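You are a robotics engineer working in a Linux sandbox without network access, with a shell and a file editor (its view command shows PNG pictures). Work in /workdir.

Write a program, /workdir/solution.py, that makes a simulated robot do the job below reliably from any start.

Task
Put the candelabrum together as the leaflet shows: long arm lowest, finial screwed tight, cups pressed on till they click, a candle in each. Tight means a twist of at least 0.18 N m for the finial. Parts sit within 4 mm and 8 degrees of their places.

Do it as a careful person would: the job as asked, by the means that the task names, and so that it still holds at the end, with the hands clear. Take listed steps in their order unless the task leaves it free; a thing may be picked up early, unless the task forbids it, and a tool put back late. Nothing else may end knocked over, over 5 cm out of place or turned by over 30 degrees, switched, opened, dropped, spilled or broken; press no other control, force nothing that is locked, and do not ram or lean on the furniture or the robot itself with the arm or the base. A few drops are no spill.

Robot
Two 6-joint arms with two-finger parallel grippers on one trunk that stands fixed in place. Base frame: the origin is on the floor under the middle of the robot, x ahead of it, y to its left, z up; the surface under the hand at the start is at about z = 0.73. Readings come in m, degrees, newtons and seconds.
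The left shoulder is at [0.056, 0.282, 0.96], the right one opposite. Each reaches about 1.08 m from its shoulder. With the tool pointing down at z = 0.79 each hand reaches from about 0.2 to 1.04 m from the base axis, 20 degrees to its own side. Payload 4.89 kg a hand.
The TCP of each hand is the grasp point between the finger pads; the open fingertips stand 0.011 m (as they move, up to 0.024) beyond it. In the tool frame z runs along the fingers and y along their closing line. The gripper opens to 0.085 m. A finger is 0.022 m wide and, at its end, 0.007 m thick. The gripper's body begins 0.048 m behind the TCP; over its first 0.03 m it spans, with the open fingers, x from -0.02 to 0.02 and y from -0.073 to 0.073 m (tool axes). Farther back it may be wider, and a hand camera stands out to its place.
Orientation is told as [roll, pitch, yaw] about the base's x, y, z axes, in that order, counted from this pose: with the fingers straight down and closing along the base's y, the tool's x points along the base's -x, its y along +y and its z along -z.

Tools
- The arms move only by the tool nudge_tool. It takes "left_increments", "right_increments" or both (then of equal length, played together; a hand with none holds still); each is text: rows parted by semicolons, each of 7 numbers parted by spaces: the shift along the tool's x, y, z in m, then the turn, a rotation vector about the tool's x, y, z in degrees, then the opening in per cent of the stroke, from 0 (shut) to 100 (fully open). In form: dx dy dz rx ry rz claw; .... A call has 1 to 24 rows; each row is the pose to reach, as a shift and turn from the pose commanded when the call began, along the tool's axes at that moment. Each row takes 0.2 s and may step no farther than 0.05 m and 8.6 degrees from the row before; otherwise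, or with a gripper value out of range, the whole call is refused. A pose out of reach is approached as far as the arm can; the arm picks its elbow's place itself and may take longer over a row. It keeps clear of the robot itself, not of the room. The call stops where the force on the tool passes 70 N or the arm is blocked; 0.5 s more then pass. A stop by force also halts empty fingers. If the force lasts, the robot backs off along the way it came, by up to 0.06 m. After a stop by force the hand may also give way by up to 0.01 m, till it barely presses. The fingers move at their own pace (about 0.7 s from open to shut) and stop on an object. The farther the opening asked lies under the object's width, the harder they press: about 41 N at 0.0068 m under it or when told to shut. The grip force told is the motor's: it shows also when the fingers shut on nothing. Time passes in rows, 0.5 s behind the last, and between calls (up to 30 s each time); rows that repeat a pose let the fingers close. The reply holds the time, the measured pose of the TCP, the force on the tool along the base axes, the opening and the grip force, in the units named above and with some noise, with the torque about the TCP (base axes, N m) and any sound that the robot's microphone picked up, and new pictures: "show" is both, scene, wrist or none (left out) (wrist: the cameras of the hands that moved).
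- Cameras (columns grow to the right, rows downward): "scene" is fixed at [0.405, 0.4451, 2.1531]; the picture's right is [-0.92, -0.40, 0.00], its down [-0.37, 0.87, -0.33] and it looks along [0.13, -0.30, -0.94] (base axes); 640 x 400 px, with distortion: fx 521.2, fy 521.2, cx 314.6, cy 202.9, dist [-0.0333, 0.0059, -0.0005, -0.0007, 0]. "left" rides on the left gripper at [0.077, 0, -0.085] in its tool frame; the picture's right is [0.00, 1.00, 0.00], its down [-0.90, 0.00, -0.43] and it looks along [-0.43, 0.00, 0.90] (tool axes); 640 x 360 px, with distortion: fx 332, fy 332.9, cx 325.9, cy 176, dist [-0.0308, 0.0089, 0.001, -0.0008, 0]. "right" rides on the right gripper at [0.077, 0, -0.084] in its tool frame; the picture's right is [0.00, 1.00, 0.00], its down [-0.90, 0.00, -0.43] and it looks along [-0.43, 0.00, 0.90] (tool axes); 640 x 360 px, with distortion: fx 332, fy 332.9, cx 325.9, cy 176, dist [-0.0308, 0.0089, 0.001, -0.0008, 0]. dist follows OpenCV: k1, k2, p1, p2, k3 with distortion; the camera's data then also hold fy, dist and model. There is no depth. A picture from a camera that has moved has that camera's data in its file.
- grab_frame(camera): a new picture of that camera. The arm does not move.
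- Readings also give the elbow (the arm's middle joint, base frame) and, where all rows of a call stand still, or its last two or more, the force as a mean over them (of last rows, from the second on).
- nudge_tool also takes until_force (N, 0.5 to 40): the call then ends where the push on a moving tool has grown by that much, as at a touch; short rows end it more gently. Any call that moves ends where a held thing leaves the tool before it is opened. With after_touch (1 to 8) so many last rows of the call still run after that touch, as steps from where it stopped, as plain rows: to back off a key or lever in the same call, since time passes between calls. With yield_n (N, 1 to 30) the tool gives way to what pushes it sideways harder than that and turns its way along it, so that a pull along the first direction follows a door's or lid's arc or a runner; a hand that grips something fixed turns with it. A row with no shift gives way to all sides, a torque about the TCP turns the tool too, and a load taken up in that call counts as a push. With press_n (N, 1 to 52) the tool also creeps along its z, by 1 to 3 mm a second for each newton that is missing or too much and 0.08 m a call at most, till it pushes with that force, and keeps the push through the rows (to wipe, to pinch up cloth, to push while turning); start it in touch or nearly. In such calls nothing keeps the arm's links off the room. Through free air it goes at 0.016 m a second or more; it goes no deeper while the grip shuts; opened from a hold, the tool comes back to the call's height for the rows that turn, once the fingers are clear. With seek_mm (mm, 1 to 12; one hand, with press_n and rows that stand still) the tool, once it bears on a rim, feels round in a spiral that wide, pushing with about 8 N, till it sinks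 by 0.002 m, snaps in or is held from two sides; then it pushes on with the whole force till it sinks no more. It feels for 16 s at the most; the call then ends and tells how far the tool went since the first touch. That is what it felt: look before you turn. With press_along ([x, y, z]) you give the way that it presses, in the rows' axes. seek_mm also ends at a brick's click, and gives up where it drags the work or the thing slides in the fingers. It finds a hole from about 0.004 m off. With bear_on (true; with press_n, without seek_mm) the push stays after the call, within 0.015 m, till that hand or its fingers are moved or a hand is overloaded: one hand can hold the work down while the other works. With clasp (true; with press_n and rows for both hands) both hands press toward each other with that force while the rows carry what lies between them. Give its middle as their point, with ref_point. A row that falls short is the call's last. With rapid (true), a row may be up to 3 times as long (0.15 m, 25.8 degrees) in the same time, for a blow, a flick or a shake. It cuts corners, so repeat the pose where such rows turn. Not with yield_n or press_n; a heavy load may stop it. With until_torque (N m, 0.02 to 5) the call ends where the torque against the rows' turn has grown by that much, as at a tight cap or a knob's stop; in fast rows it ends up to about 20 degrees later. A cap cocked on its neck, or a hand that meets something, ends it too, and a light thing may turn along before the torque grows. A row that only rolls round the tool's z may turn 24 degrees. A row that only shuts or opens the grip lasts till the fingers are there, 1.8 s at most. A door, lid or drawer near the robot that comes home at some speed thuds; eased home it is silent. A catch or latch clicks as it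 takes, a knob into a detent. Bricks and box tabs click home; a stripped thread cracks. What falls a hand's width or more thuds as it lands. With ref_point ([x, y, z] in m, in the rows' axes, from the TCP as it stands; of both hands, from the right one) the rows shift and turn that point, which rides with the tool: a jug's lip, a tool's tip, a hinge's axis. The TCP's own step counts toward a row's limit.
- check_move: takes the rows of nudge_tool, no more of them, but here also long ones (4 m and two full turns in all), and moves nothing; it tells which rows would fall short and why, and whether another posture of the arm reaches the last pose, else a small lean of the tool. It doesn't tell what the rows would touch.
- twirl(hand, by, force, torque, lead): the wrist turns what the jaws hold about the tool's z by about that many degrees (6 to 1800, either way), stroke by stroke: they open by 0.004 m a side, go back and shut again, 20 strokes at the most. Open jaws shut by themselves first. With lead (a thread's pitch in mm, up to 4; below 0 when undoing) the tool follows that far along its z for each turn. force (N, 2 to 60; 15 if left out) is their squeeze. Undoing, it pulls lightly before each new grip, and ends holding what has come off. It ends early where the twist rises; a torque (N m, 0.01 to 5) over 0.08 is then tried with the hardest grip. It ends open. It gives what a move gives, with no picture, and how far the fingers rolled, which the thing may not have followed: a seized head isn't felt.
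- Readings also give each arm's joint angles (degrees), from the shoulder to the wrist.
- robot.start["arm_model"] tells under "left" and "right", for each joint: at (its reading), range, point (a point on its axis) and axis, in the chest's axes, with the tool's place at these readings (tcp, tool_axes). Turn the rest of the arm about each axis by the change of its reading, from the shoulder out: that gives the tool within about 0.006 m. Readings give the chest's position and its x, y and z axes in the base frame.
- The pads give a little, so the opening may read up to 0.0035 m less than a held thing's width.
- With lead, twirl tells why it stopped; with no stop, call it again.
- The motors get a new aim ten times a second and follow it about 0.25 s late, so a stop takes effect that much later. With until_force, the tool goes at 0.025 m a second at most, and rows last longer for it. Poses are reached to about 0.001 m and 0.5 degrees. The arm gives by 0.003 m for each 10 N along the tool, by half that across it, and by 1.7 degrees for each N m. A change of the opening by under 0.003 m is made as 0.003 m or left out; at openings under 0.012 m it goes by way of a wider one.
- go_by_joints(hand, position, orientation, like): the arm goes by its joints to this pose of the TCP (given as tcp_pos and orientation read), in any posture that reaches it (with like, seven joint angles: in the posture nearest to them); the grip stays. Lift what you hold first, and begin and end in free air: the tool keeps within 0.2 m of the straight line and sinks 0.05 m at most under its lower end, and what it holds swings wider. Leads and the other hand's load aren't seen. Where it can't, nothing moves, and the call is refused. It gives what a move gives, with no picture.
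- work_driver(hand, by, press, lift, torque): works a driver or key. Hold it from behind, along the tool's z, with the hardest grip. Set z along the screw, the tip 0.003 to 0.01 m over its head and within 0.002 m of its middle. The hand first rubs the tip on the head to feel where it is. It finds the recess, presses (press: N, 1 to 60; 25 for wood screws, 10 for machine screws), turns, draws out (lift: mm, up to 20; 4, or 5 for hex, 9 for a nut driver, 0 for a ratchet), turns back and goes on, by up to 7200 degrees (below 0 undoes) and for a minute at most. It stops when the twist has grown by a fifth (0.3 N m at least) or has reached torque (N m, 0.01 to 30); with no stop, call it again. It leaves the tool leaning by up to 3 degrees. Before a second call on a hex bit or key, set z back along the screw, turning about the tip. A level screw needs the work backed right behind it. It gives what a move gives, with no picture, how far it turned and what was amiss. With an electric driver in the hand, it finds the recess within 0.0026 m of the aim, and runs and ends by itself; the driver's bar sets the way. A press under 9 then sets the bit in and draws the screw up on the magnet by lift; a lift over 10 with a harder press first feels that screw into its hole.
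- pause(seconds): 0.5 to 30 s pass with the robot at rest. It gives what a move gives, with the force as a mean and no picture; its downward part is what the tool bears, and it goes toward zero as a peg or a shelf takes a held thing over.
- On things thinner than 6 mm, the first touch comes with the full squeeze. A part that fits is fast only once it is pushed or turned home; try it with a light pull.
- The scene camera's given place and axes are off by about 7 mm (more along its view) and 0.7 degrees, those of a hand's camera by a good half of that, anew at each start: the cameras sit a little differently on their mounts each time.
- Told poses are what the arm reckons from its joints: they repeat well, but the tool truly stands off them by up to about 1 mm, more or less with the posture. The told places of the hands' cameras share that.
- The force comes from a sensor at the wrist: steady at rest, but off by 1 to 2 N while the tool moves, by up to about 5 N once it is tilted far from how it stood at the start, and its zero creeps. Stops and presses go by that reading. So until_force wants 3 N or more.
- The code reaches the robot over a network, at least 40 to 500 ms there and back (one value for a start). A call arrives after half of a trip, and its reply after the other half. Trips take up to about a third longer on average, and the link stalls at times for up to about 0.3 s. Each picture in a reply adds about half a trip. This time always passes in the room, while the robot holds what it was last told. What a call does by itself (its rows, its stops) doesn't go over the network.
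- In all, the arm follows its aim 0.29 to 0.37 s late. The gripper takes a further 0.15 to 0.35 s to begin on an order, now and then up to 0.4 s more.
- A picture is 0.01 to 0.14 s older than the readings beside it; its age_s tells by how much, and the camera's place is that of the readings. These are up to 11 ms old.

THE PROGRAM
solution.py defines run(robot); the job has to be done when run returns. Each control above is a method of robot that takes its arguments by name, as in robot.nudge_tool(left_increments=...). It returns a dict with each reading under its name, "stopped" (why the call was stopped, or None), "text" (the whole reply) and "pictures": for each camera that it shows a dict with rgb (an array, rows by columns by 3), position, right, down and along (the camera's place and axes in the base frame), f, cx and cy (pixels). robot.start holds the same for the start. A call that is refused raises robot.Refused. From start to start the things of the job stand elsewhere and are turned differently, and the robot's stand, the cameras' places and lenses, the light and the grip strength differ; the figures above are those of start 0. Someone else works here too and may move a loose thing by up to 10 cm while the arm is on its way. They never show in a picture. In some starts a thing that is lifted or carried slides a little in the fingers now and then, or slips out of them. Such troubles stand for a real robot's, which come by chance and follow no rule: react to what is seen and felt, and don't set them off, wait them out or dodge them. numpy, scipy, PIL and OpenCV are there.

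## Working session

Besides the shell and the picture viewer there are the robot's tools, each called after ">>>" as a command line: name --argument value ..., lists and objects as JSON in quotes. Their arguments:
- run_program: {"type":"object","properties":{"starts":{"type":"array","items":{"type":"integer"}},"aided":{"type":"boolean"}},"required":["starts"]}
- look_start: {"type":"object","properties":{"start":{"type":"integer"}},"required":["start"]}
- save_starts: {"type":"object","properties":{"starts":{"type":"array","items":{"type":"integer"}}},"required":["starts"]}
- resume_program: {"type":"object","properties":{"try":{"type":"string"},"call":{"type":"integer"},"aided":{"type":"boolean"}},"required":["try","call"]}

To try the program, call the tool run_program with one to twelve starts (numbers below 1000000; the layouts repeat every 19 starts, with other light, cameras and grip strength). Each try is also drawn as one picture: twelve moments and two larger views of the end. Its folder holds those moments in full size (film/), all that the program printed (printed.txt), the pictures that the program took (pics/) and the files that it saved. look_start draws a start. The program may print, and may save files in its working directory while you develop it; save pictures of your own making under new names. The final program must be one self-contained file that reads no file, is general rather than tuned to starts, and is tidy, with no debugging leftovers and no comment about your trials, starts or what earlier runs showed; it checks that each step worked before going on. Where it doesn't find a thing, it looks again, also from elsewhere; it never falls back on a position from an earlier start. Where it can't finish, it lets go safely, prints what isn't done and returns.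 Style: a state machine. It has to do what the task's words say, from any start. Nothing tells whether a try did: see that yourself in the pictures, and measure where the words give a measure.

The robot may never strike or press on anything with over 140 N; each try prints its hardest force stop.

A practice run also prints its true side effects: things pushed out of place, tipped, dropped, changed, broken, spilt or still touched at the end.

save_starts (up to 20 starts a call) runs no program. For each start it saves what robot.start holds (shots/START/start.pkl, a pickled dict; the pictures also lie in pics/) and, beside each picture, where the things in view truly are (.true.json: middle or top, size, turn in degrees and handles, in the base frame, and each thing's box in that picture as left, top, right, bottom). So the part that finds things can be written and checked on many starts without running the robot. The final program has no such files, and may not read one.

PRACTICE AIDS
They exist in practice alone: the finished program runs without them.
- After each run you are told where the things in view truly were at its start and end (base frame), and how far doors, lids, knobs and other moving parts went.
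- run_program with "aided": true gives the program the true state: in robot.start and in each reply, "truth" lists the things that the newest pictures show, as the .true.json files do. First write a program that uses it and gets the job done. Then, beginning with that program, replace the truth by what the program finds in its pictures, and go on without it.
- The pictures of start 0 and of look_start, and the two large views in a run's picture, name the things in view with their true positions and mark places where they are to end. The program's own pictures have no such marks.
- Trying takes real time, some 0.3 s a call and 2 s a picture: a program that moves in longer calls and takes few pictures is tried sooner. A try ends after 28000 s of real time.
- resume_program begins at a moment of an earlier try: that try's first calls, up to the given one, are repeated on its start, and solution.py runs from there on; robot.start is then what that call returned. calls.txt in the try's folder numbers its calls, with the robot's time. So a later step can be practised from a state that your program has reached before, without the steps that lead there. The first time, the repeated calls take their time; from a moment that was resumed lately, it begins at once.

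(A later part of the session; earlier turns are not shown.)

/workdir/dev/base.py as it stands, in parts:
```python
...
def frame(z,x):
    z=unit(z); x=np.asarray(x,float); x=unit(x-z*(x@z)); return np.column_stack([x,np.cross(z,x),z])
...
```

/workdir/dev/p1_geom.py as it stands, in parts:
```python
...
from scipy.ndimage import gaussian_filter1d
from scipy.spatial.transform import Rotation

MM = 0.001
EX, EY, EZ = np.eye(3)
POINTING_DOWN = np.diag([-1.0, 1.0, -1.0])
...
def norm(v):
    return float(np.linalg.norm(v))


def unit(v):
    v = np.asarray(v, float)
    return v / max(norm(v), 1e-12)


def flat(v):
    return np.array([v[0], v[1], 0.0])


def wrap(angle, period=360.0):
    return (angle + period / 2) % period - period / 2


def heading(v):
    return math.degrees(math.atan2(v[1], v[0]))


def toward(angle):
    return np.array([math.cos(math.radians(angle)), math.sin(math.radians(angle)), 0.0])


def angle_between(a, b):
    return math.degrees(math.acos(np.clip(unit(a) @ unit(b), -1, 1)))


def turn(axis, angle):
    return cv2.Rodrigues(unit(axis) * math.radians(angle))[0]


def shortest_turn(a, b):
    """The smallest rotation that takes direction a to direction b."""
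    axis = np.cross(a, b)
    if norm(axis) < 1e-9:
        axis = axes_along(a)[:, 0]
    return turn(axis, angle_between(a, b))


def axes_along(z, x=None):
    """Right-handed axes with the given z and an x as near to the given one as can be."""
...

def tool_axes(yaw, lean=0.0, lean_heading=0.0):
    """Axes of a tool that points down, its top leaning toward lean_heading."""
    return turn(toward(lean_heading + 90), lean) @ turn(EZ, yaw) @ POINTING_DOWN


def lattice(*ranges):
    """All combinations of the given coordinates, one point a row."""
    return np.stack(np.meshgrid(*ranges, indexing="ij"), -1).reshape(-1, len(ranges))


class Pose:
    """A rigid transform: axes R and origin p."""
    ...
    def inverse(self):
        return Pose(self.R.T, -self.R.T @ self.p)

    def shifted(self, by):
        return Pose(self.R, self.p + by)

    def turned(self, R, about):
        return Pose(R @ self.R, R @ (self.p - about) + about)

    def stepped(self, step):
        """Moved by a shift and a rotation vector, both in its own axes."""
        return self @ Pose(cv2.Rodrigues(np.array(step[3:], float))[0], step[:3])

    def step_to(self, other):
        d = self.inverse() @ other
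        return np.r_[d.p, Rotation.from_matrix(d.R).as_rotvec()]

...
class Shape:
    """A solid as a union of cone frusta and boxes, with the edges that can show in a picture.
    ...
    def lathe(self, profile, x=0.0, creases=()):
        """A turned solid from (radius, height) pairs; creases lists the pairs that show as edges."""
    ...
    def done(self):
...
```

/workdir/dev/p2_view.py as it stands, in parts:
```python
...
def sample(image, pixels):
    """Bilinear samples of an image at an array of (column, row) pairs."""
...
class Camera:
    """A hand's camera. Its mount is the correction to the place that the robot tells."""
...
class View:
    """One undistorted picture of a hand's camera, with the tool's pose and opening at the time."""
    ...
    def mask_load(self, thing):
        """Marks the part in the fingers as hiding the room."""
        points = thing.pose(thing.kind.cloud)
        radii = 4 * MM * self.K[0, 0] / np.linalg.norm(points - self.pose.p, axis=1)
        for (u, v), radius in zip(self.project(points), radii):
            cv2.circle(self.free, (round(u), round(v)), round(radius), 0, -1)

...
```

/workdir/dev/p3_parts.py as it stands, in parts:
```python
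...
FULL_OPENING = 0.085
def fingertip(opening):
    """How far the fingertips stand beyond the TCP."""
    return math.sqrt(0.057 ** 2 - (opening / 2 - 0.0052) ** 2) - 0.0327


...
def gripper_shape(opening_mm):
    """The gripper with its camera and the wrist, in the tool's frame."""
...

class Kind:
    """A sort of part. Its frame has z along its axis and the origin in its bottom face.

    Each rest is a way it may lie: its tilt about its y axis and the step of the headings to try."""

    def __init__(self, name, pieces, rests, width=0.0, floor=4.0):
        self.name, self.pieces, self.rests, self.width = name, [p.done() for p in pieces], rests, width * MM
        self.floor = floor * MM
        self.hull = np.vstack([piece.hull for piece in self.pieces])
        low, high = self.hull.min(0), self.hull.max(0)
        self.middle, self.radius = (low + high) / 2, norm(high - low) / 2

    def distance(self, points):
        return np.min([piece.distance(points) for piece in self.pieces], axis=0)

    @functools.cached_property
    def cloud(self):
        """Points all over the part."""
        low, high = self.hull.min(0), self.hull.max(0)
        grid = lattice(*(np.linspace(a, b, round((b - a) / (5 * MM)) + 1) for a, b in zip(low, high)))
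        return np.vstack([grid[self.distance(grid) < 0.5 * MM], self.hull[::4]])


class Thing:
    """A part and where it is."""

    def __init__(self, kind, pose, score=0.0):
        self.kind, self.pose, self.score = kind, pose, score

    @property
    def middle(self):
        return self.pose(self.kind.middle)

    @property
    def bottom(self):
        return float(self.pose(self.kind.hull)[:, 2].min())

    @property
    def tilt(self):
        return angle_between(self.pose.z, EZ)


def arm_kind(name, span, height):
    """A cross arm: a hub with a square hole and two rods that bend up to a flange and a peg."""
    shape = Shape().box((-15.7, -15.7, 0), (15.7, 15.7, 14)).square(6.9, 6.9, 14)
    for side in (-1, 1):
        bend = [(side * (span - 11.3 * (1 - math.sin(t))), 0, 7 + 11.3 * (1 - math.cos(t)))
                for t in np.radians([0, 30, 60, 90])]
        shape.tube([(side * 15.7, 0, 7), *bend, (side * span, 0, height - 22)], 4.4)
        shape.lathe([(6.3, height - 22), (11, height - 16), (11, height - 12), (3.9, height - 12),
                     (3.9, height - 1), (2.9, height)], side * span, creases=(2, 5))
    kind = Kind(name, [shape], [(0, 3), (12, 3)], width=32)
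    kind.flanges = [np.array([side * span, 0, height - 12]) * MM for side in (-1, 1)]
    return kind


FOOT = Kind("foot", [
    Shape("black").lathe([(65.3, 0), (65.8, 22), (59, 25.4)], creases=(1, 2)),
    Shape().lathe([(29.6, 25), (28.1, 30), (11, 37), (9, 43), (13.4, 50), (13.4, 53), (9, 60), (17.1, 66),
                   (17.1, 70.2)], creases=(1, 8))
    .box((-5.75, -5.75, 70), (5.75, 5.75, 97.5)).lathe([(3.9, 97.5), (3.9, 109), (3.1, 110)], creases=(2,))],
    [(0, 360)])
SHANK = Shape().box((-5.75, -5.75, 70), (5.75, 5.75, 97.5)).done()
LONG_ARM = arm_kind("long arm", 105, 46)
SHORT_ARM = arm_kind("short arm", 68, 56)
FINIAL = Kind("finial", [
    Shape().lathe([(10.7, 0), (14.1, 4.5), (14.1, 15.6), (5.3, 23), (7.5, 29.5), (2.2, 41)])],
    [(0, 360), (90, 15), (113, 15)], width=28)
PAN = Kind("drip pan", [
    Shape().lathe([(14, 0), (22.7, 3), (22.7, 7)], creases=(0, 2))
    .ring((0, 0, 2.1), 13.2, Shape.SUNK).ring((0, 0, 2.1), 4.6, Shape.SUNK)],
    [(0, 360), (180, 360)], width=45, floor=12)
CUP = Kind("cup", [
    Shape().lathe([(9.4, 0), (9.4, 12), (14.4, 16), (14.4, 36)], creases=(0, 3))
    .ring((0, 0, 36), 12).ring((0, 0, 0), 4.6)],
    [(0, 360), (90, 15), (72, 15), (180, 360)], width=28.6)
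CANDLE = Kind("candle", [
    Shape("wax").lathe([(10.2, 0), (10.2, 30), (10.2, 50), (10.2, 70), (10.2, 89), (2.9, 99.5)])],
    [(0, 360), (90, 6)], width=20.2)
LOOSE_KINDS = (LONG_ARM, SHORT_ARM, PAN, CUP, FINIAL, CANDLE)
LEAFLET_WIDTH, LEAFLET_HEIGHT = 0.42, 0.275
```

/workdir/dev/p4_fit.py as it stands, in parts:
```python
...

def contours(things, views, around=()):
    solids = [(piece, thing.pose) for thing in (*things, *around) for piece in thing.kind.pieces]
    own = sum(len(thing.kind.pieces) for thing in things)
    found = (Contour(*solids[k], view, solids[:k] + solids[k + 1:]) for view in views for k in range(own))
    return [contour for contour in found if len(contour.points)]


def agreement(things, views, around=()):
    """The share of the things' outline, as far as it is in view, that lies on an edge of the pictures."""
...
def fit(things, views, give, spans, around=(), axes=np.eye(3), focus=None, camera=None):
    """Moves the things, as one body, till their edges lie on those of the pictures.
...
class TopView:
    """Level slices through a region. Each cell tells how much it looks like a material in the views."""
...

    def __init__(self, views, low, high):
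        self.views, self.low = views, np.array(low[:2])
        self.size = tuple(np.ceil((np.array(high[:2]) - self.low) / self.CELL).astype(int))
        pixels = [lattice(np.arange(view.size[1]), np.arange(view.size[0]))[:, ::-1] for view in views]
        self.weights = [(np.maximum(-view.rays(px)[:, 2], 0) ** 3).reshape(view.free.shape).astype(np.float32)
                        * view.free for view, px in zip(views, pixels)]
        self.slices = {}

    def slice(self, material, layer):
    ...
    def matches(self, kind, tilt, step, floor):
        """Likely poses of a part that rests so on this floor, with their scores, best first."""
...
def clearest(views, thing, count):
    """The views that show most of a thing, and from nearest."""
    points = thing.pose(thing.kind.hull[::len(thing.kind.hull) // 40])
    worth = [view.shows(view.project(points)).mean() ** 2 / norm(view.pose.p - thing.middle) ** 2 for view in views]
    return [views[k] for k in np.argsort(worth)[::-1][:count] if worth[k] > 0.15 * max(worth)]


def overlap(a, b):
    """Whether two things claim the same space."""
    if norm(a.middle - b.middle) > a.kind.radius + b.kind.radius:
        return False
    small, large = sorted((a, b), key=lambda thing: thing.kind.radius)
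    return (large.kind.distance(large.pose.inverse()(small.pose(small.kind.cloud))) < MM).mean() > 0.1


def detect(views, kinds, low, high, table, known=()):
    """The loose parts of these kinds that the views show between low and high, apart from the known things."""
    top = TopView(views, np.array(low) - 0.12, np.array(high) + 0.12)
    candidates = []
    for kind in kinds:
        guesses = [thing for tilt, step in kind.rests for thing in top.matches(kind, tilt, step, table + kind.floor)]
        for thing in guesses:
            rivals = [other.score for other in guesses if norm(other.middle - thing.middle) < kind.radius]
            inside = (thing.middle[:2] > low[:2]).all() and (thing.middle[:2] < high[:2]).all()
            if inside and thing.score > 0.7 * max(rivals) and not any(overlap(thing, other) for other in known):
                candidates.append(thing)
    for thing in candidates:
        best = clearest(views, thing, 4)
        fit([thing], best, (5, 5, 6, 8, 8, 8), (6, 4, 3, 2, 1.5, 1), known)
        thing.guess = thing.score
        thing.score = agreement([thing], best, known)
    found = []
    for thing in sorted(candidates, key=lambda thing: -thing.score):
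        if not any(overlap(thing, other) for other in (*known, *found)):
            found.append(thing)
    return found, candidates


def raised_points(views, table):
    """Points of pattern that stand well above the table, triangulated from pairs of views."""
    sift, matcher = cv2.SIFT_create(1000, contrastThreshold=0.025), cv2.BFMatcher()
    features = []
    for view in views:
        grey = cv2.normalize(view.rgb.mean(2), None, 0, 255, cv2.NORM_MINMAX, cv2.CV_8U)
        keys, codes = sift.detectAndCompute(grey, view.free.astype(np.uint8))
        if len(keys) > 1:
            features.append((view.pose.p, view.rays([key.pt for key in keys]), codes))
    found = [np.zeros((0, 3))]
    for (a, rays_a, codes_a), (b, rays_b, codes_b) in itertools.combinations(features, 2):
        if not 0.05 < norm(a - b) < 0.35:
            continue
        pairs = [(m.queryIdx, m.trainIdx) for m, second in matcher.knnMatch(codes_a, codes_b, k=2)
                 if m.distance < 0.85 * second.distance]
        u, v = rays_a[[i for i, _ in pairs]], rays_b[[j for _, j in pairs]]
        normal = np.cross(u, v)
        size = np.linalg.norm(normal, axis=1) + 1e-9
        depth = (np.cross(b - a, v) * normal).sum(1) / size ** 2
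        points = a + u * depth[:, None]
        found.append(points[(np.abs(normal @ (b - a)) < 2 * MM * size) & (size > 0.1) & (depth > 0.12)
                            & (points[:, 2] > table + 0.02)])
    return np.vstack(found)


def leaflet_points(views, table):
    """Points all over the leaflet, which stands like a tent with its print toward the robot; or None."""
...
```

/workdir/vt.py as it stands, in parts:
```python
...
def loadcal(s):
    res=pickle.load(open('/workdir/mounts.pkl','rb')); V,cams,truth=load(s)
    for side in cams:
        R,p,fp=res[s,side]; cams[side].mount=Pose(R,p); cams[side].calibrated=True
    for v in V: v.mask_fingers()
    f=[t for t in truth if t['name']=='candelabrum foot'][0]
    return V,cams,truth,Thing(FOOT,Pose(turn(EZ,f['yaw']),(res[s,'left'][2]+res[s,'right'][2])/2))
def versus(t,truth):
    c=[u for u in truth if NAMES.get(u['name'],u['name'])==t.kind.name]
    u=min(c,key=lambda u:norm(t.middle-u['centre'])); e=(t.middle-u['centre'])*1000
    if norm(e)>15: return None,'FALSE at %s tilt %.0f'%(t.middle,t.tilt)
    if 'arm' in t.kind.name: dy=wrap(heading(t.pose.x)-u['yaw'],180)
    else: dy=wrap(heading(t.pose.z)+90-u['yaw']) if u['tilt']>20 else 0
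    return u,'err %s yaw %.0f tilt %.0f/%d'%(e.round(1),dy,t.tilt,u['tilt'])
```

```bash
cd /workdir && cp -r dev old/dev_before_job && python3 - <<'E'
p='dev/p1_geom.py'; s=open(p).read()
s='''"""Puts the candelabrum together: long arm, short arm, finial, drip pans, cups, candles.

The parts are found and measured by laying their outlines on the pictures of the hand cameras. The job runs as a
state machine (see Job); a step that fails its check leads to a fresh look over the table and a new plan."""

import collections
import enum
'''+s
s=s.replace('''def tool_axes(yaw, lean=0.0, lean_heading=0.0):
    """Axes of a tool that points down, its top leaning toward lean_heading."""
    return turn(toward(lean_heading + 90), lean) @ turn(EZ, yaw) @ POINTING_DOWN
''','''def tool_axes(yaw, lean=0.0):
    """Axes of a tool that points down and leans about its closing line; a lean above zero raises the camera."""
    return turn(EZ, yaw) @ POINTING_DOWN @ turn(EY, lean)
''')
s=s.replace('''    def turned(self, R, about):''','''    def raised(self, by):
        return self.shifted(EZ * by)

    def turned(self, R, about):''')
open(p,'w').write(s)

p='dev/p3_parts.py'; s=open(p).read()
i=s.index('class Kind:'); j=s.index('    def distance(self, points):\n        return np.min([piece')
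s=s[:i]+'''class Kind:
    """A sort of part. Its frame has z along its axis and the origin in its bottom face. Sizes are given in mm.

    rests: the ways it may lie, each a tilt about its y axis and the step of the headings to try.
    floor: how high over the table it is likely to lie.
    width, squeeze: its width between the fingers, and the opening that is asked for to hold it.
    holds: the grips, best first, each a height on its axis and how far the fingertips reach past that point.
    rights: the tilt from which it comes to stand upright when it is let go."""

    def __init__(self, name, pieces, rests=(), floor=4, width=0, squeeze=0, holds=(), rights=10):
        self.name, self.pieces, self.rests, self.rights = name, [p.done() for p in pieces], rests, rights
        self.floor, self.width, self.squeeze = floor * MM, width * MM, squeeze * MM
        self.holds = np.array(holds) * MM
        self.flanges = []
        self.hull = np.vstack([piece.hull for piece in self.pieces])
        low, high = self.hull.min(0), self.hull.max(0)
        self.middle, self.radius = (low + high) / 2, norm(high - low) / 2

    @property
    def round(self):
        return not self.flanges

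'''+s[j:]
s=s.replace('''    kind = Kind(name, [shape], [(0, 3), (12, 3)], width=32)''','''    kind = Kind(name, [shape], [(0, 3), (12, 3)], width=32, holds=[(7, 5), (7, 2), (7, -1)])''')
s=s.replace('''creases=(2,))],
    [(0, 360)])''','''creases=(2,))])''')
s=s.replace('''    [(0, 360), (90, 15), (113, 15)], width=28)''','''    [(0, 360), (90, 15), (113, 15)], width=28, holds=[(15, 11), (15, 7), (16, 4.5)], rights=20)''')
s=s.replace('''width=45, floor=12)''','''floor=12, width=45, squeeze=30, holds=[(5, 7), (5, 5), (5, 3.5)])''')
s=s.replace('''(180, 360)], width=28.6)''','''(180, 360)], width=28.6, holds=[(28, 12), (28, 7), (28, 4.5), (20, 7)])''')
s=s.replace('''(90, 6)], width=20.2)''','''(90, 6)], width=20.2, squeeze=17, holds=[(62, 7), (62, 4)], rights=2)''')
s=s.replace('''LEAFLET_WIDTH''','''PROPS = {CANDLE: Kind("candle holder", [Shape().lathe([(17, 0), (17, 20)])]),
         PAN: Kind("pan stand", [Shape().lathe([(11, -10), (11, 0), (4, 0), (4, 6)])])}
BOARD_HEIGHT = 0.008
LEAFLET_WIDTH''')
s=s.replace('''    @property
    def bottom(self):
        return float(self.pose(self.kind.hull)[:, 2].min())
''','''    @property
    def cloud(self):
        return self.pose(self.kind.cloud)

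    @property
    def bottom(self):
        return float(self.pose(self.kind.hull)[:, 2].min())
''')
s=s.replace('''        return angle_between(self.pose.z, EZ)
''','''        return angle_between(self.pose.z, EZ)

    @property
    def upright(self):
        return self.tilt < 25
''')
open(p,'w').write(s)

p='dev/p2_view.py'; s=open(p).read()
s=s.replace("points = thing.pose(thing.kind.cloud)","points = thing.cloud"); open(p,'w').write(s)

p='dev/p4_fit.py'; s=open(p).read()
s=s.replace('''    def __init__(self, views, low, high):
        self.views, self.low = views, np.array(low[:2])
        self.size = tuple(np.ceil((np.array(high[:2]) - self.low) / self.CELL).astype(int))''','''    def __init__(self, views, centre, half_size):
        self.views, self.low = views, np.array(centre[:2]) - half_size
        self.size = tuple(np.ceil(2 * np.array(half_size) / self.CELL).astype(int))''')
s=s.replace("small.pose(small.kind.cloud)","small.cloud")
i=s.index('def detect('); j=s.index('def raised_points')
s=s[:i]+'''def refine(thing, views, around):
    """Fits a loose part to the views that show it best and gives it its score."""
    best = clearest(views, thing, 4)
    fit([thing], best, (5, 5, 6, 8, 8, 8), (6, 4, 3, 2, 1.5, 1), around)
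    thing.score = agreement([thing], best, around)


def detect(top, table, wanted, known, expected=()):
    """The loose parts that the views show at wanted places, apart from the known things."""
    candidates = list(expected)
    for kind in LOOSE_KINDS:
        guesses = [thing for tilt, step in kind.rests for thing in top.matches(kind, tilt, step, table + kind.floor)]
        for thing in guesses:
            rivals = [other.score for other in guesses if norm(other.middle - thing.middle) < kind.radius]
            taken = any(overlap(thing, other) for other in known)
            if wanted(thing.middle) and thing.score > 0.55 * max(rivals) and not taken:
                candidates.append(thing)
    for thing in candidates:
        refine(thing, top.views, known)
    found = []
    for thing in sorted(candidates, key=lambda thing: -thing.score):
        plausible = thing.score > SEEN and wanted(thing.middle) and thing.bottom > table - 8 * MM
        if plausible and not any(overlap(thing, other) for other in (*known, *found)):
            found.append(thing)
    return found


'''+s[j:]
s=s.replace('''def contours(things''','''SEEN = 0.46


def contours(things''',1)
open(p,'w').write(s)
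E
cat > dev/p5_hand.py <<'E'


# ---------------------------------------------------------------- the hands

class Trouble(Exception):
    """A step did not go as expected."""


class Link:
    """The robot's controls, with the newest readings kept."""

    def __init__(self, robot):
        self.robot = robot
        self.readings = dict(robot.start)

    def call(self, control, **arguments):
        try:
            reply = getattr(self.robot, control)(**arguments)
        except self.robot.Refused as refusal:
            raise Trouble(f"{control} was refused: {refusal}") from None
        self.readings.update(reply)
        return reply


class Hand:
    """One arm. Its aim is the commanded pose; its load is the part in its fingers, placed in the tool's frame."""

    WRIST_BEHIND, WRIST_LINK, WRIST_ASIDE, LONGEST_STRETCH = 0.242, 0.1, 0.134, 0.808

    def __init__(self, link, side):
        self.link, self.side = link, side
        self.sign = 1 if side == "left" else -1
        self.base = np.array([0.06, 0.42 * self.sign, 0]) + link.readings["chest position"]
        self.home = Pose(tool_axes(0), [0.42, 0.55 * self.sign, 1.08])
        self.camera = Camera()
        self.aim = self.pose
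        self.opening = FULL_OPENING
        self.load = None

    def reading(self, name):
        return self.link.readings[f"{self.side}_{name}"]

    @property
    def pose(self):
        R = Rotation.from_euler("xyz", self.reading("orientation"), degrees=True).as_matrix()
        return Pose(R @ POINTING_DOWN, self.reading("tcp_pos"))

    @property
    def width(self):
        return float(np.clip(self.reading("grip_width"), 0, FULL_OPENING))

    @property
    def carried(self):
        """The load, placed in the room."""
        return Thing(self.load.kind, self.pose @ self.load.pose)

    def grips(self, kind):
        return abs(self.width - kind.width) < 2.5 * MM and self.reading("grip_force") > 5

    def bearing(self, point):
        """The heading of the arm's plane when the wrist is over this point."""
        out = flat(point - self.base)
        return heading(out) + self.sign * math.degrees(math.asin(self.WRIST_ASIDE / max(norm(out), 0.14)))

    def posture(self, pose):
        """How far the arm is stretched and how far the last joint is rolled at this pose."""
        wrist = pose.p - self.WRIST_BEHIND * pose.z
        normal = toward(self.bearing(wrist) + 90)
        link = unit(np.cross(pose.z, normal))
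        joint = wrist - self.WRIST_LINK * link - self.base
        return norm(joint - normal * (joint @ normal)), angle_between(-pose.x, link)

    def reaches(self, pose):
        stretch, roll = self.posture(pose)
        return 0.2 < stretch < self.LONGEST_STRETCH and roll < 165

    def strain(self, pose):
        """How awkward a pose is for the arm."""
        stretch, roll = self.posture(pose)
        if not self.reaches(pose):
            return math.inf
        return (roll / 100) ** 2 + stretch + (max(stretch - 0.77, 0) / 0.03) ** 2

    def line(self, start, goal, pace):
        """Poses from start to goal in steps no longer than pace, turning the way that the wrist can."""
        ends = []
        for pose in (start, goal):
            tilt, bearing = shortest_turn(-EZ, pose.z), self.bearing(pose.p - self.WRIST_BEHIND * pose.z)
            yaw = bearing + wrap(heading(-tilt.T @ pose.x) - bearing)
            ends.append(np.r_[pose.p, Rotation.from_matrix(tilt).as_rotvec(), yaw])
        way = ends[1] - ends[0]
        n = max(1, math.ceil(max(norm(way[:3]) / pace, (math.degrees(norm(way[3:6])) + abs(way[6])) / 7.5)))
        steps = [ends[0] + way * (k + 1) / n for k in range(n)]
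        return [Pose(cv2.Rodrigues(s[3:6])[0] @ tool_axes(s[6]), s[:3]) for s in steps]

    def play(self, poses, **options):
        steps = [self.aim.step_to(pose) for pose in poses]
        claw = 100 * self.opening / FULL_OPENING
        rows = ";".join(" ".join(f"{v:.5f}" for v in (*s[:3], *np.degrees(s[3:]), claw)) for s in steps)
        reply = self.link.call("nudge_tool", **{self.side + "_increments": rows}, show="none", **options)
        self.aim = self.pose if reply["stopped"] else poses[-1]
        if self.load and not self.grips(self.load.kind):
            raise Trouble(f"the {self.load.kind.name} slipped out of the {self.side} hand")
        return reply

    def go(self, goal, pace, **options):
        """Moves straight to the goal. Returns why it stopped on the way, or None."""
        poses = self.line(self.aim, goal, pace)
        for first in range(0, len(poses), 24):
            stopped = self.play(poses[first:first + 24], **options)["stopped"]
            if stopped:
                return stopped
        return None

    def move(self, goal, pace=0.035, **options):
        """Moves straight to a goal that nothing should keep it from."""
        stopped = self.go(goal, pace, **options)
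        if stopped or norm(self.pose.p - goal.p) > 0.012:
            self.aim = self.pose
            raise Trouble(f"the {self.side} hand did not arrive: {stopped or 'it fell short'}")

    def settle(self, goal):
        """Moves to the goal and takes out what the arm stands off it."""
        self.move(goal, 0.015)
        for _ in range(2):
            self.rest()
            error = self.aim.step_to(self.pose)
            if norm(error[:3]) < 0.5 * MM and norm(error[3:]) < math.radians(0.5):
                break
            self.aim = self.aim.stepped(0.7 * error)
            self.move(goal)

    def open_to(self, opening):
        self.opening = min(opening, FULL_OPENING)
        self.play([self.aim])

    def rest(self, seconds=0.6):
        """Waits till the arm is still and returns the force on the tool."""
        return np.array(self.link.call("pause", seconds=seconds)[self.side + "_mean force"])

    def look(self, around=()):
        """A picture from where the hand is. A part in the fingers is measured in it."""
        self.rest()
        picture = self.link.call("grab_frame", camera=self.side)["pictures"][self.side]
        view = View(picture, self.camera, self.pose, self.width)
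        if self.load:
            self.measure_load(view, around)
            view.mask_load(self.carried)
        return view

    def take(self, thing):
        """Notes a part as held: the pads bring it to their middle and square to themselves."""
        pose = self.pose.inverse() @ thing.pose
        contact = pose([0, 0, thing.kind.holds[0, 0]])
        if thing.kind.round:
            squared = shortest_turn(pose.z, pose.z * [1, 0, 1])
        else:
            squared = shortest_turn(pose.y, pose.y * [0, 1, 0])
        self.load = Thing(thing.kind, pose.turned(squared, contact).shifted(-EY * contact[1]))

    def measure_load(self, view, around):
        """Fits the held part to a picture, allowing that it has slid or swung between the pads."""
        def trial(pose, give, spans):
            thing = Thing(self.load.kind, view.tool @ pose)
            fit([thing], [view], give, spans, around, view.tool.R)
            return Thing(thing.kind, view.tool.inverse() @ thing.pose, agreement([thing], [view], around))

        pads = EZ * (fingertip(self.width) - 8 * MM)
        kept = trial(self.load.pose, (0.6, 0.3, 0.6, 0.4, 0.6, 0.4), (2, 1, 0.7))
        moved = max((trial(self.load.pose.turned(turn(EY, swing), pads).shifted([x * MM, 0, z * MM]),
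                           (3, 0.4, 3, 0.5, 5, 0.5), (4, 2.5, 1.5, 1, 0.7))
                     for x, z, swing in itertools.product((-6, 0, 6), (0, 8), (-14, 0, 14))),
                    key=lambda thing: thing.score)
        self.load = moved if moved.score > kept.score + 0.06 else kept
E
cat > dev/p6_plan.py <<'E'


# ---------------------------------------------------------------- the room and the plans

HOVER = 0.07
LEANS = (0, 12, -12, 24, -24, 36, -36)
LOWEST_LEAN, HIGHEST_LEAN = -38, 58

Choice = collections.namedtuple("Choice", "cost tool")
Transfer = collections.namedtuple("Transfer", "cost hand thing pick opening spot")


class Seat:
    """The place of a part on another one. Entry is how far over this place the part meets its guide."""

    def __init__(self, kind, carrier=None, offset=(0, 0, 0), entry=0, yaw=0):
        self.kind, self.carrier, self.entry = kind, carrier, entry * MM
        self.offset = Pose(turn(EZ, yaw), offset)
        self.part = None
        self.fast = kind not in (FINIAL, CUP)

    @property
    def pose(self):
        return self.carrier.part.pose @ self.offset

    @property
    def play(self):
        """How far over its place the part rests till it is screwed or pressed home."""
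        return {FINIAL: 7.4 * MM, CUP: 1.4 * MM}.get(self.kind, 0)

    def bears(self, other):
        return other is self or (other.carrier is not None and self.bears(other.carrier))


class Candelabrum:
    """The foot and the seats on it, in stages as the leaflet orders them."""

    def __init__(self):
        self.foot = Seat(FOOT)
        self.arms = [Seat(LONG_ARM, self.foot, EZ * 70 * MM, 40), Seat(SHORT_ARM, self.foot, EZ * 84 * MM, 26, 90)]
        self.finial = Seat(FINIAL, self.foot, EZ * 98 * MM, 12)
        pegs = [(arm, flange) for arm in self.arms for flange in arm.kind.flanges]
        pans = [Seat(PAN, arm, flange, 12) for arm, flange in pegs]
        self.cups = [Seat(CUP, arm, flange + EZ * 2.1 * MM, 10) for arm, flange in pegs]
        candles = [Seat(CANDLE, cup, EZ * 16 * MM, 20) for cup in self.cups]
        self.stages = [self.arms[:1], self.arms[1:], [self.finial], pans, self.cups, candles]
        self.seats = [seat for stage in self.stages for seat in stage]

    @property
    def parts(self):
        return [seat.part for seat in (self.foot, *self.seats) if seat.part]

    def parts_on(self, base):
        return [seat.part for seat in self.seats if seat.part and base.bears(seat)]

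    def others(self, parts):
        return [part for part in self.parts if part not in parts]

    def mount(self, seat):
        seat.part = Thing(seat.kind, seat.pose.raised(0 if seat.fast else seat.play))

    def unmount(self, base):
        for seat in self.seats:
            if base.bears(seat):
                seat.part, seat.fast = None, seat.kind not in (FINIAL, CUP)

    def displace(self, move):
        for part in self.parts:
            part.pose = move @ part.pose

    def follow(self, views, table, focus=None):
        """Fits what is built so far to the views, most closely round the focus. Returns how well it agrees."""
        self.displace(Pose(p=EZ * (table - self.foot.part.pose.p[2])))
        fit(self.parts, views, (5, 5, 0.5, 0, 0, 2 if self.arms[0].part else 0), (7, 4, 2.5, 1.5))
        for arm in self.arms:
            group = self.parts_on(arm)
            if group:
                fit(group, views, (0, 0, 0, 0, 0, 2), (4, 2, 1), self.others(group))
        fit(self.parts, views, (1, 1, 0.5, 0, 0, 0), (1.5, 1, 0.7), focus=focus)
        return agreement(self.parts, views)

    def shows(self, seat, views):
        """How well the views show a part on this seat, in its place and upright."""
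        expected = seat.part.pose if seat.part else seat.pose.raised(seat.play)
        thing, around = Thing(seat.kind, expected), self.others([seat.part])
        best = clearest(views, thing, 4)
        fit([thing], best, (1, 1, 1, 2, 2, 2), (2.5, 1.5, 1), around)
        in_place = norm(thing.pose.p - expected.p) < 3 * MM and thing.tilt < 7
        return agreement([thing], best, around) if in_place else 0.0


class Room:
    """What is known of the table and of all that stands on it."""

    CENTRE, HALF_SIZE = (0.7, 0.0), (0.45, 0.8)

    def __init__(self):
        self.table = 0.73
        self.candelabrum = Candelabrum()
        self.loose, self.props = [], []
        self.leaflet = np.zeros((0, 3))
        self.low = np.subtract(self.CENTRE, self.HALF_SIZE)
        self.maps = {name: np.zeros((2, 2), np.float32) for name in ("boards", "to edge", "bare")}

    def chart(self, top):
        """Maps the boards, and how far each place lies from the table's edge and from anything but bare table."""
        def patches(mask, least):
            mask = cv2.morphologyEx(mask.astype(np.uint8), cv2.MORPH_OPEN, np.ones((9, 9), np.uint8))
            outlines = cv2.findContours(mask, cv2.RETR_EXTERNAL, cv2.CHAIN_APPROX_SIMPLE)[0]
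            filled = np.zeros_like(mask)
            for outline in outlines:
                if cv2.contourArea(outline) * top.CELL ** 2 > least:
                    cv2.fillConvexPoly(filled, cv2.convexHull(outline), 1)
            return filled

        def depth(mask):
            return cv2.distanceTransform(mask.astype(np.uint8), cv2.DIST_L2, 5) * top.CELL

        layer = round(self.table / top.LAYER)
        bare, felt = top.slice("table", layer) > 0.6, top.slice("felt", layer + 2) > 0.5
        boards = cv2.dilate(patches(felt, 0.005), np.ones((7, 7), np.uint8))
        self.maps = {"boards": boards.astype(np.float32), "to edge": depth(patches(bare | (boards > 0), 0.2)),
                     "bare": depth(bare)}

    def read(self, name, points):
        return sample(self.maps[name], (np.atleast_2d(points)[:, :2] - self.low) / TopView.CELL)

    def floor(self, points):
        return self.table + BOARD_HEIGHT * self.read("boards", points)

    def on_table(self, point):
        return self.read("to edge", point)[0] > 6 * MM

    def obstacles(self, without=None):
        things = (*self.candelabrum.parts, *self.loose, *self.props)
        return np.vstack([self.leaflet, *(thing.cloud for thing in things if thing is not without)])

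    def spots(self, thing):
        """Roomy places on the bare table to set a part down, nearest first."""
        grid = lattice(np.arange(0.44, 0.86, 0.02), np.arange(-0.66, 0.67, 0.02), [self.table])
        room = np.minimum(self.read("bare", grid), self.read("to edge", grid) - 0.04)
        room = np.minimum(room, cKDTree(self.obstacles(thing)[:, :2]).query(grid[:, :2])[0] - 0.01)
        room -= thing.kind.radius if not thing.kind.round else 0.02
        cost = np.linalg.norm(flat(thing.middle) - grid * [1, 1, 0], axis=1) - 6 * np.minimum(room, 0.06)
        chosen = []
        for k in np.argsort(cost):
            if room[k] > 0.02 and all(norm(grid[k] - other) > 0.07 for other in chosen):
                chosen.append(grid[k])
        return chosen


class Planner:
    """Chooses grips, places and routes that the arms reach and that keep clear of the room."""

    def __init__(self, room, hands, without=None):
        self.room, self.hands = room, hands
        self.points = room.obstacles(without)

    def avoid(self, hand, tool):
        """Takes a hand at this pose as one more obstacle."""
        self.points = np.vstack([self.points, tool(gripper_shape(round(FULL_OPENING / MM)).hull)])

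    def headroom(self, tool, opening, load=None):
        """How far the gripper and its load stay over the table and the boards."""
        points = tool(gripper_shape(round(opening / MM)).hull)
        if load:
            points = np.vstack([points, tool(load.cloud)])
        return float((points[:, 2] - self.room.floor(points)).min())

    def gap(self, tool, opening, load=None):
        """How far the gripper and its load stay from the things, up to 25 mm."""
        gripper, local = gripper_shape(round(opening / MM)), tool.inverse()(self.points)
        near = ((local > gripper.low - 0.025) & (local < gripper.high + 0.025)).all(1)
        gap = gripper.distance(local[near]).min(initial=0.025)
        if load:
            near = np.linalg.norm(local - load.middle, axis=1) < load.kind.radius + 0.025
            gap = load.kind.distance(load.pose.inverse()(local[near])).min(initial=gap)
        return float(gap)

    def crowding(self, tool, opening, width):
        """How tight it is for the fingers to come straight down to this pose and shut."""
        if min(self.headroom(tool, opening), self.headroom(tool, width)) < 1.2 * MM:
            return math.inf
        cost = 0.0
        for share in (0, 0.35, 0.7, 1):
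            gap = self.gap(tool.raised(share * HOVER), opening)
            if gap < 1.5 * MM:
                return math.inf
            cost += max(12 * MM - gap, 0) / (3 * MM)
        return cost

    def best(self, hand, tools, opening, width, limit=math.inf):
        """The least awkward and least crowded of these poses, if any costs less than the limit."""
        best = Choice(limit, None)
        strains = [Choice(hand.strain(tool.raised(HOVER)), tool) for tool in tools if hand.reaches(tool)]
        for strain, tool in sorted(strains, key=lambda choice: choice.cost):
            if strain < best.cost:
                cost = strain + self.crowding(tool, opening, width)
                best = Choice(cost, tool) if cost < best.cost else best
        return best if best.tool else None

    @staticmethod
    def ways_to_hold(thing, leans):
        """Costs and groups of tool poses, cheapest first. Those of a group hold the part alike."""
        kind, pose = thing.kind, thing.pose
        if not kind.round:
            down, closings = -pose.z, [[pose.y, -pose.y]]
        elif abs(thing.tilt - 90) > 65:
            down = -pose.z * np.sign(pose.z[2])
            closings = [[axes_along(down, toward(angle))[:, 1] for angle in range(0, 360, 15)]]
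        else:
            down, closings = -EZ, [[unit(np.cross(EZ, pose.z)) * side] for side in (-1, 1)]
        ways = []
        for lean, (rank, (height, depth)), group in itertools.product(leans, enumerate(kind.holds), closings):
            axes = [np.column_stack([np.cross(y, down), y, down]) @ turn(EY, lean) for y in group]
            tools = [Pose(R, pose([0, 0, height]) + R[:, 2] * (depth - fingertip(kind.width))) for R in axes]
            ways.append((abs(lean) / 10 + 1.5 * rank, tools))
        return sorted(ways, key=lambda way: way[0])

    def onto(self, hand, load, seat, limit=math.inf):
        """The best tool pose that has a held part on its seat."""
        goal = seat.pose.raised(seat.play)
        tools = [goal @ Pose(turn(EZ, spin)) @ load.pose.inverse()
                 for spin in range(0, 360, 15 if load.kind.round else 180)]
        return self.best(hand, tools, load.kind.width + 0.012, load.kind.width, limit)

    def down_at(self, hand, load, spot, upright, limit=math.inf):
        """The best tool pose that has a held part upright, or lying so that it can be stood up, at a spot."""
        righting = math.degrees(math.atan2(load.pose.z[0], -load.pose.z[2]))
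        ideal = righting if upright else righting - math.copysign(90, righting)
        lean = float(np.clip(ideal, LOWEST_LEAN, HIGHEST_LEAN))
        if abs(lean - ideal) > (load.kind.rights if upright else 25):
            return None
        options = []
        for yaw in range(0, 360, 15 if upright else 30):
            thing = Thing(load.kind, Pose(tool_axes(yaw, lean)) @ load.pose)
            options.append(Pose(tool_axes(yaw, lean), spot - flat(thing.middle) - EZ * thing.bottom))
        if not upright:
            follow_ups = [(self.transfer(Thing(load.kind, tool @ load.pose), spot=spot, upright=True, hands=[hand]),
                           tool) for tool in options if hand.reaches(tool.raised(HOVER))]
            options = [tool for _, tool in sorted((f for f in follow_ups if f[0]), key=lambda f: f[0].cost)[:3]]
        choice = self.best(hand, options, load.kind.width + 0.012, load.kind.width, limit)
        return choice and Choice(choice.cost + abs(lean) / 10 + abs(lean - ideal) / 2, choice.tool)

    def transfer(self, thing, seat=None, spot=None, upright=True, hands=None):
        """The best way to take a part straight to its seat, or to a spot."""
        best, width = None, thing.kind.width
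        leans = LEANS if thing.upright else (*LEANS, 48, HIGHEST_LEAN)
        for (cost, tools), hand, slack in itertools.product(self.ways_to_hold(thing, leans), hands or self.hands,
                                                            (16 * MM, 8 * MM)):
            cost += 2 * (slack < 16 * MM)
            limit = (best.cost if best else math.inf) - cost
            pick = limit > 0 and self.best(hand, tools, width + slack, width, limit)
            if pick:
                load = Thing(thing.kind, pick.tool.inverse() @ thing.pose)
                place = (self.onto(hand, load, seat, limit - pick.cost) if seat
                         else self.down_at(hand, load, spot, upright, limit - pick.cost))
                if place and pick.cost + place.cost < limit:
                    best = Transfer(cost + pick.cost + place.cost, hand, thing, pick.tool, width + slack,
                                    None if seat else (spot, upright))
        return best

    def next_transfer(self, thing, seat):
        """The transfer that brings a part to its seat or a step nearer: stood up, laid ready, or within reach."""
        direct = thing.upright and self.transfer(thing, seat)
        if direct:
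            return direct
        spots = self.room.spots(thing)[:16]
        handy = [spot for spot in spots if self.transfer(Thing(thing.kind, Pose(p=spot)), seat)]
        for places, upright in [(handy, True)] + ([] if thing.upright else [(handy, False), (spots, True),
                                                                            (spots, False)]):
            found = (self.transfer(thing, spot=spot, upright=upright) for spot in places)
            found = list(itertools.islice(filter(None, found), 3 if upright else 1))
            if found:
                return min(found, key=lambda transfer: transfer.cost)
        return None

    def route(self, hand, goal):
        """Waypoints that take a hand to the goal, as low as is safe and clear of everything; or None."""
        start, opening, load = hand.aim, hand.width, hand.load
        margin = min(0.02, *(self.gap(pose, opening, load) for pose in (start, goal))) - 3 * MM
        low = min(0.02, *(self.headroom(pose, opening, load) for pose in (start, goal))) - 3 * MM

        def over(pose, height):
            pose = pose.raised(max(height - pose.p[2], 0))
            for _ in range(15):
                pose = pose if hand.reaches(pose) else pose.shifted(0.01 * unit(flat(hand.base - pose.p)))
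            return pose

        def nearer(pose, by):
            return pose.shifted(-EX * np.clip(pose.p[0] - 0.42, 0, by))

        def clear(waypoints):
            poses = (pose for a, b in zip([start, *waypoints], waypoints) for pose in hand.line(a, b, 0.02))
            return all(hand.reaches(pose) and self.headroom(pose, opening, load) > low
                       and self.gap(pose, opening, load) > margin for pose in poses)

        if norm(flat(goal.p - start.p)) < 0.07 and norm(start.step_to(goal)[3:]) < 0.6 and clear([goal]):
            return [goal]
        height = max(pose.p[2] + max(0.12 - self.headroom(pose, opening, load), 0) for pose in (start, goal))
        for rise, pull in sorted(itertools.product(np.arange(0, 0.25, 0.04), (0, 0.08, 0.16, 0.3)), key=sum):
            first, last = over(start, height + rise), over(goal, height + rise)
            waypoints = [first, nearer(first, pull), nearer(last, pull), last, goal]
            if clear(waypoints):
                return waypoints
        return None
E
sed -i 's/^from scipy.spatial.transform import Rotation/from scipy.spatial import cKDTree\nfrom scipy.spatial.transform import Rotation/' dev/p1_geom.py
sed -i 's/p\[1-6\]_/p[1-7]_/' vt.py
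cat > t14.py <<'E'
from vt import *
class FL: readings={'chest position':[0,0,.96],**{s+'_orientation':[0,0,0] for s in('left','right')},'left_tcp_pos':[.42,.55,1.08],'right_tcp_pos':[.42,-.55,1.08],'left_grip_width':.085,'right_grip_width':.085}
def desc(tool): return '%s yaw %.0f lean %.0f'%(tool.p,heading(tool.y)-90,math.degrees(math.asin(tool.x[2])))
def world(s):
    f=f'/tmp/world{s}.pkl'; room=Room()
    if not os.path.exists(f):
        V,cams,truth,foot=loadcal(s); sv=[v for v in V if v.tag=='survey']
        foot.pose=Pose(turn(EZ,90+wrap(heading(foot.pose.x)-90,90)),foot.pose.p)
        top=TopView(sv,room.CENTRE,room.HALF_SIZE); room.chart(top)
        found=detect(top,.73,room.on_table,[foot])
        print(s,[(t.kind.name,round(t.score,2),versus(t,truth)[1]) for t in found if not versus(t,truth)[0] or t.score<.55],len(found))
        pickle.dump((room.maps,leaflet_points(sv,.73),(foot.pose.R,foot.pose.p),[(t.kind.name,t.pose.R,t.pose.p,t.score) for t in found]),open(f,'wb'))
    room.maps,room.leaflet,fp,L=pickle.load(open(f,'rb')); K={k.name:k for k in LOOSE_KINDS}
    room.candelabrum.foot.part=Thing(FOOT,Pose(*fp)); room.loose=[Thing(K[n],Pose(R,p),sc) for n,R,p,sc in L]
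    room.props=[Thing(PROPS[t.kind],t.pose) for t in room.loose if t.kind in PROPS]
    return room
if __name__=='__main__':
  verbose='-v' in sys.argv
  for s in map(int,[a for a in sys.argv[1:] if a!='-v']):
    room=world(s); hands=[Hand(FL,x) for x in('left','right')]; C=room.candelabrum; T0=time.time(); line=[]
    for stage in C.stages:
        for seat in sorted(stage,key=lambda s:-s.pose.p[0]):
            while not seat.part:
                t0=time.time(); tr=None
                for thing in sorted([t for t in room.loose if t.kind is seat.kind],key=lambda t:(not t.upright,-t.score)):
                    P=Planner(room,hands,thing); tr=P.next_transfer(thing,seat)
                    if tr: break
                if not tr: print('NO PLAN',seat.kind.name,thing.middle,thing.tilt); C.mount(seat); break
                h=tr.hand; load=Thing(thing.kind,tr.pick.inverse()@thing.pose)
                place=P.down_at(h,load,*tr.spot) if tr.spot else P.onto(h,load,seat)
                h.load=None; FL.readings[h.side+'_grip_width']=tr.opening; r1=Planner(room,hands).route(h,tr.pick.raised(HOVER))
                h.aim=tr.pick.raised(HOVER); h.load=load; FL.readings[h.side+'_grip_width']=thing.kind.width; r2=P.route(h,place.tool.raised(HOVER)); h.aim=place.tool.raised(HOVER)
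                if verbose: print(seat.kind.name,'tilt %.0f'%thing.tilt,h.side,'cost %.1f'%tr.cost,desc(tr.pick),'->',tr.spot and tr.spot[1],desc(place.tool),'%.1fs'%(time.time()-t0),r1 and r1[1].p,r2 and r2[1].p)
                line.append('%s%s%s:%.0f%s'%(seat.kind.name[:3],h.side[0].upper(),'' if not tr.spot else 'ul'[not tr.spot[1]],tr.cost,'' if r1 and r2 else ' NOROUTE%d%d'%(not r1,not r2)))
                if tr.spot:
                    thing.pose=place.tool@load.pose
                    if tr.spot[1]: thing.pose=Pose(p=tr.spot[0])
                else: room.loose.remove(thing); C.mount(seat)
    print(s,'%.0fs'%(time.time()-T0),' '.join(line))
E
export OMP_NUM_THREADS=1; timeout 550 python3 t14.py 100 -v
```

```text
100 [] 15
NO PLAN long arm [0.903 0.111 0.753] 4.285400082177458
short arm tilt 0 left cost 3.9 [0.774 0.178 0.763] yaw 70 lean 0 -> None [ 0.755 -0.06   0.839] yaw 27 lean -0 0.1s [0.42 0.55 1.08] [0.774 0.178 0.909]
finial tilt 85 left cost 23.4 [ 0.681 -0.294  0.764] yaw -177 lean 48 -> False [ 0.625 -0.189  0.758] yaw -150 lean 43 8.8s [ 0.755 -0.06   0.909] [ 0.681 -0.294  0.886]
finial tilt 90 left cost 17.0 [ 0.641 -0.179  0.759] yaw -150 lean -24 -> True [ 0.613 -0.113  0.755] yaw -120 lean 58 5.1s [ 0.625 -0.189  0.874] [ 0.641 -0.179  0.879]
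finial tilt 0 right cost 1.3 [ 0.62  -0.1    0.758] yaw 45 lean 0 -> None [ 0.755 -0.06   0.862] yaw 12 lean 0 0.2s [ 0.42 -0.55  1.08] [ 0.62  -0.1    0.932]
drip pan tilt 0 right cost 1.7 [0.666 0.105 0.767] yaw 75 lean -0 -> None [ 0.816 -0.029  0.877] yaw 24 lean 0 0.2s [ 0.755 -0.06   0.932] [0.666 0.105 0.947]
drip pan tilt 2 right cost 2.6 [0.679 0.235 0.767] yaw 45 lean -11 -> None [ 0.8   -0.154  0.853] yaw 11 lean -12 0.3s [ 0.816 -0.029  0.947] [0.679 0.235 0.923]
drip pan tilt 3 left cost 1.2 [0.689 0.302 0.767] yaw 0 lean -1 -> None [0.708 0.034 0.853] yaw -18 lean 0 0.1s [ 0.613 -0.113  0.875] [0.689 0.302 0.923]
drip pan tilt 0 left cost 1.3 [0.674 0.171 0.767] yaw -30 lean 0 -> None [ 0.695 -0.091  0.877] yaw -36 lean -0 0.1s [0.708 0.034 0.923] [0.674 0.171 0.947]
cup tilt 90 right cost 2.2 [ 0.933 -0.298  0.756] yaw 36 lean 0 -> False [ 0.82  -0.55   0.756] yaw -90 lean 0 19.2s [ 0.8   -0.154  0.923] [ 0.933 -0.298  0.916]
cup tilt 90 right cost 11.9 [ 0.82  -0.564  0.753] yaw -90 lean 58 -> True [ 0.732 -0.538  0.772] yaw -15 lean -32 2.9s [ 0.82  -0.55   0.872] [ 0.82  -0.564  0.892]Traceback (most recent call last):
  File "/workdir/t14.py", line 33, in <module>
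    if verbose: print(seat.kind.name,'tilt %.0f'%thing.tilt,h.side,'cost %.1f'%tr.cost,desc(tr.pick),'->',tr.spot and tr.spot[1],desc(place.tool),'%.1fs'%(time.time()-t0),r1 and r1[1].p,r2 and r2[1].p)
                                                                                                                                                                                  ~~^^^
IndexError: list index out of range
```

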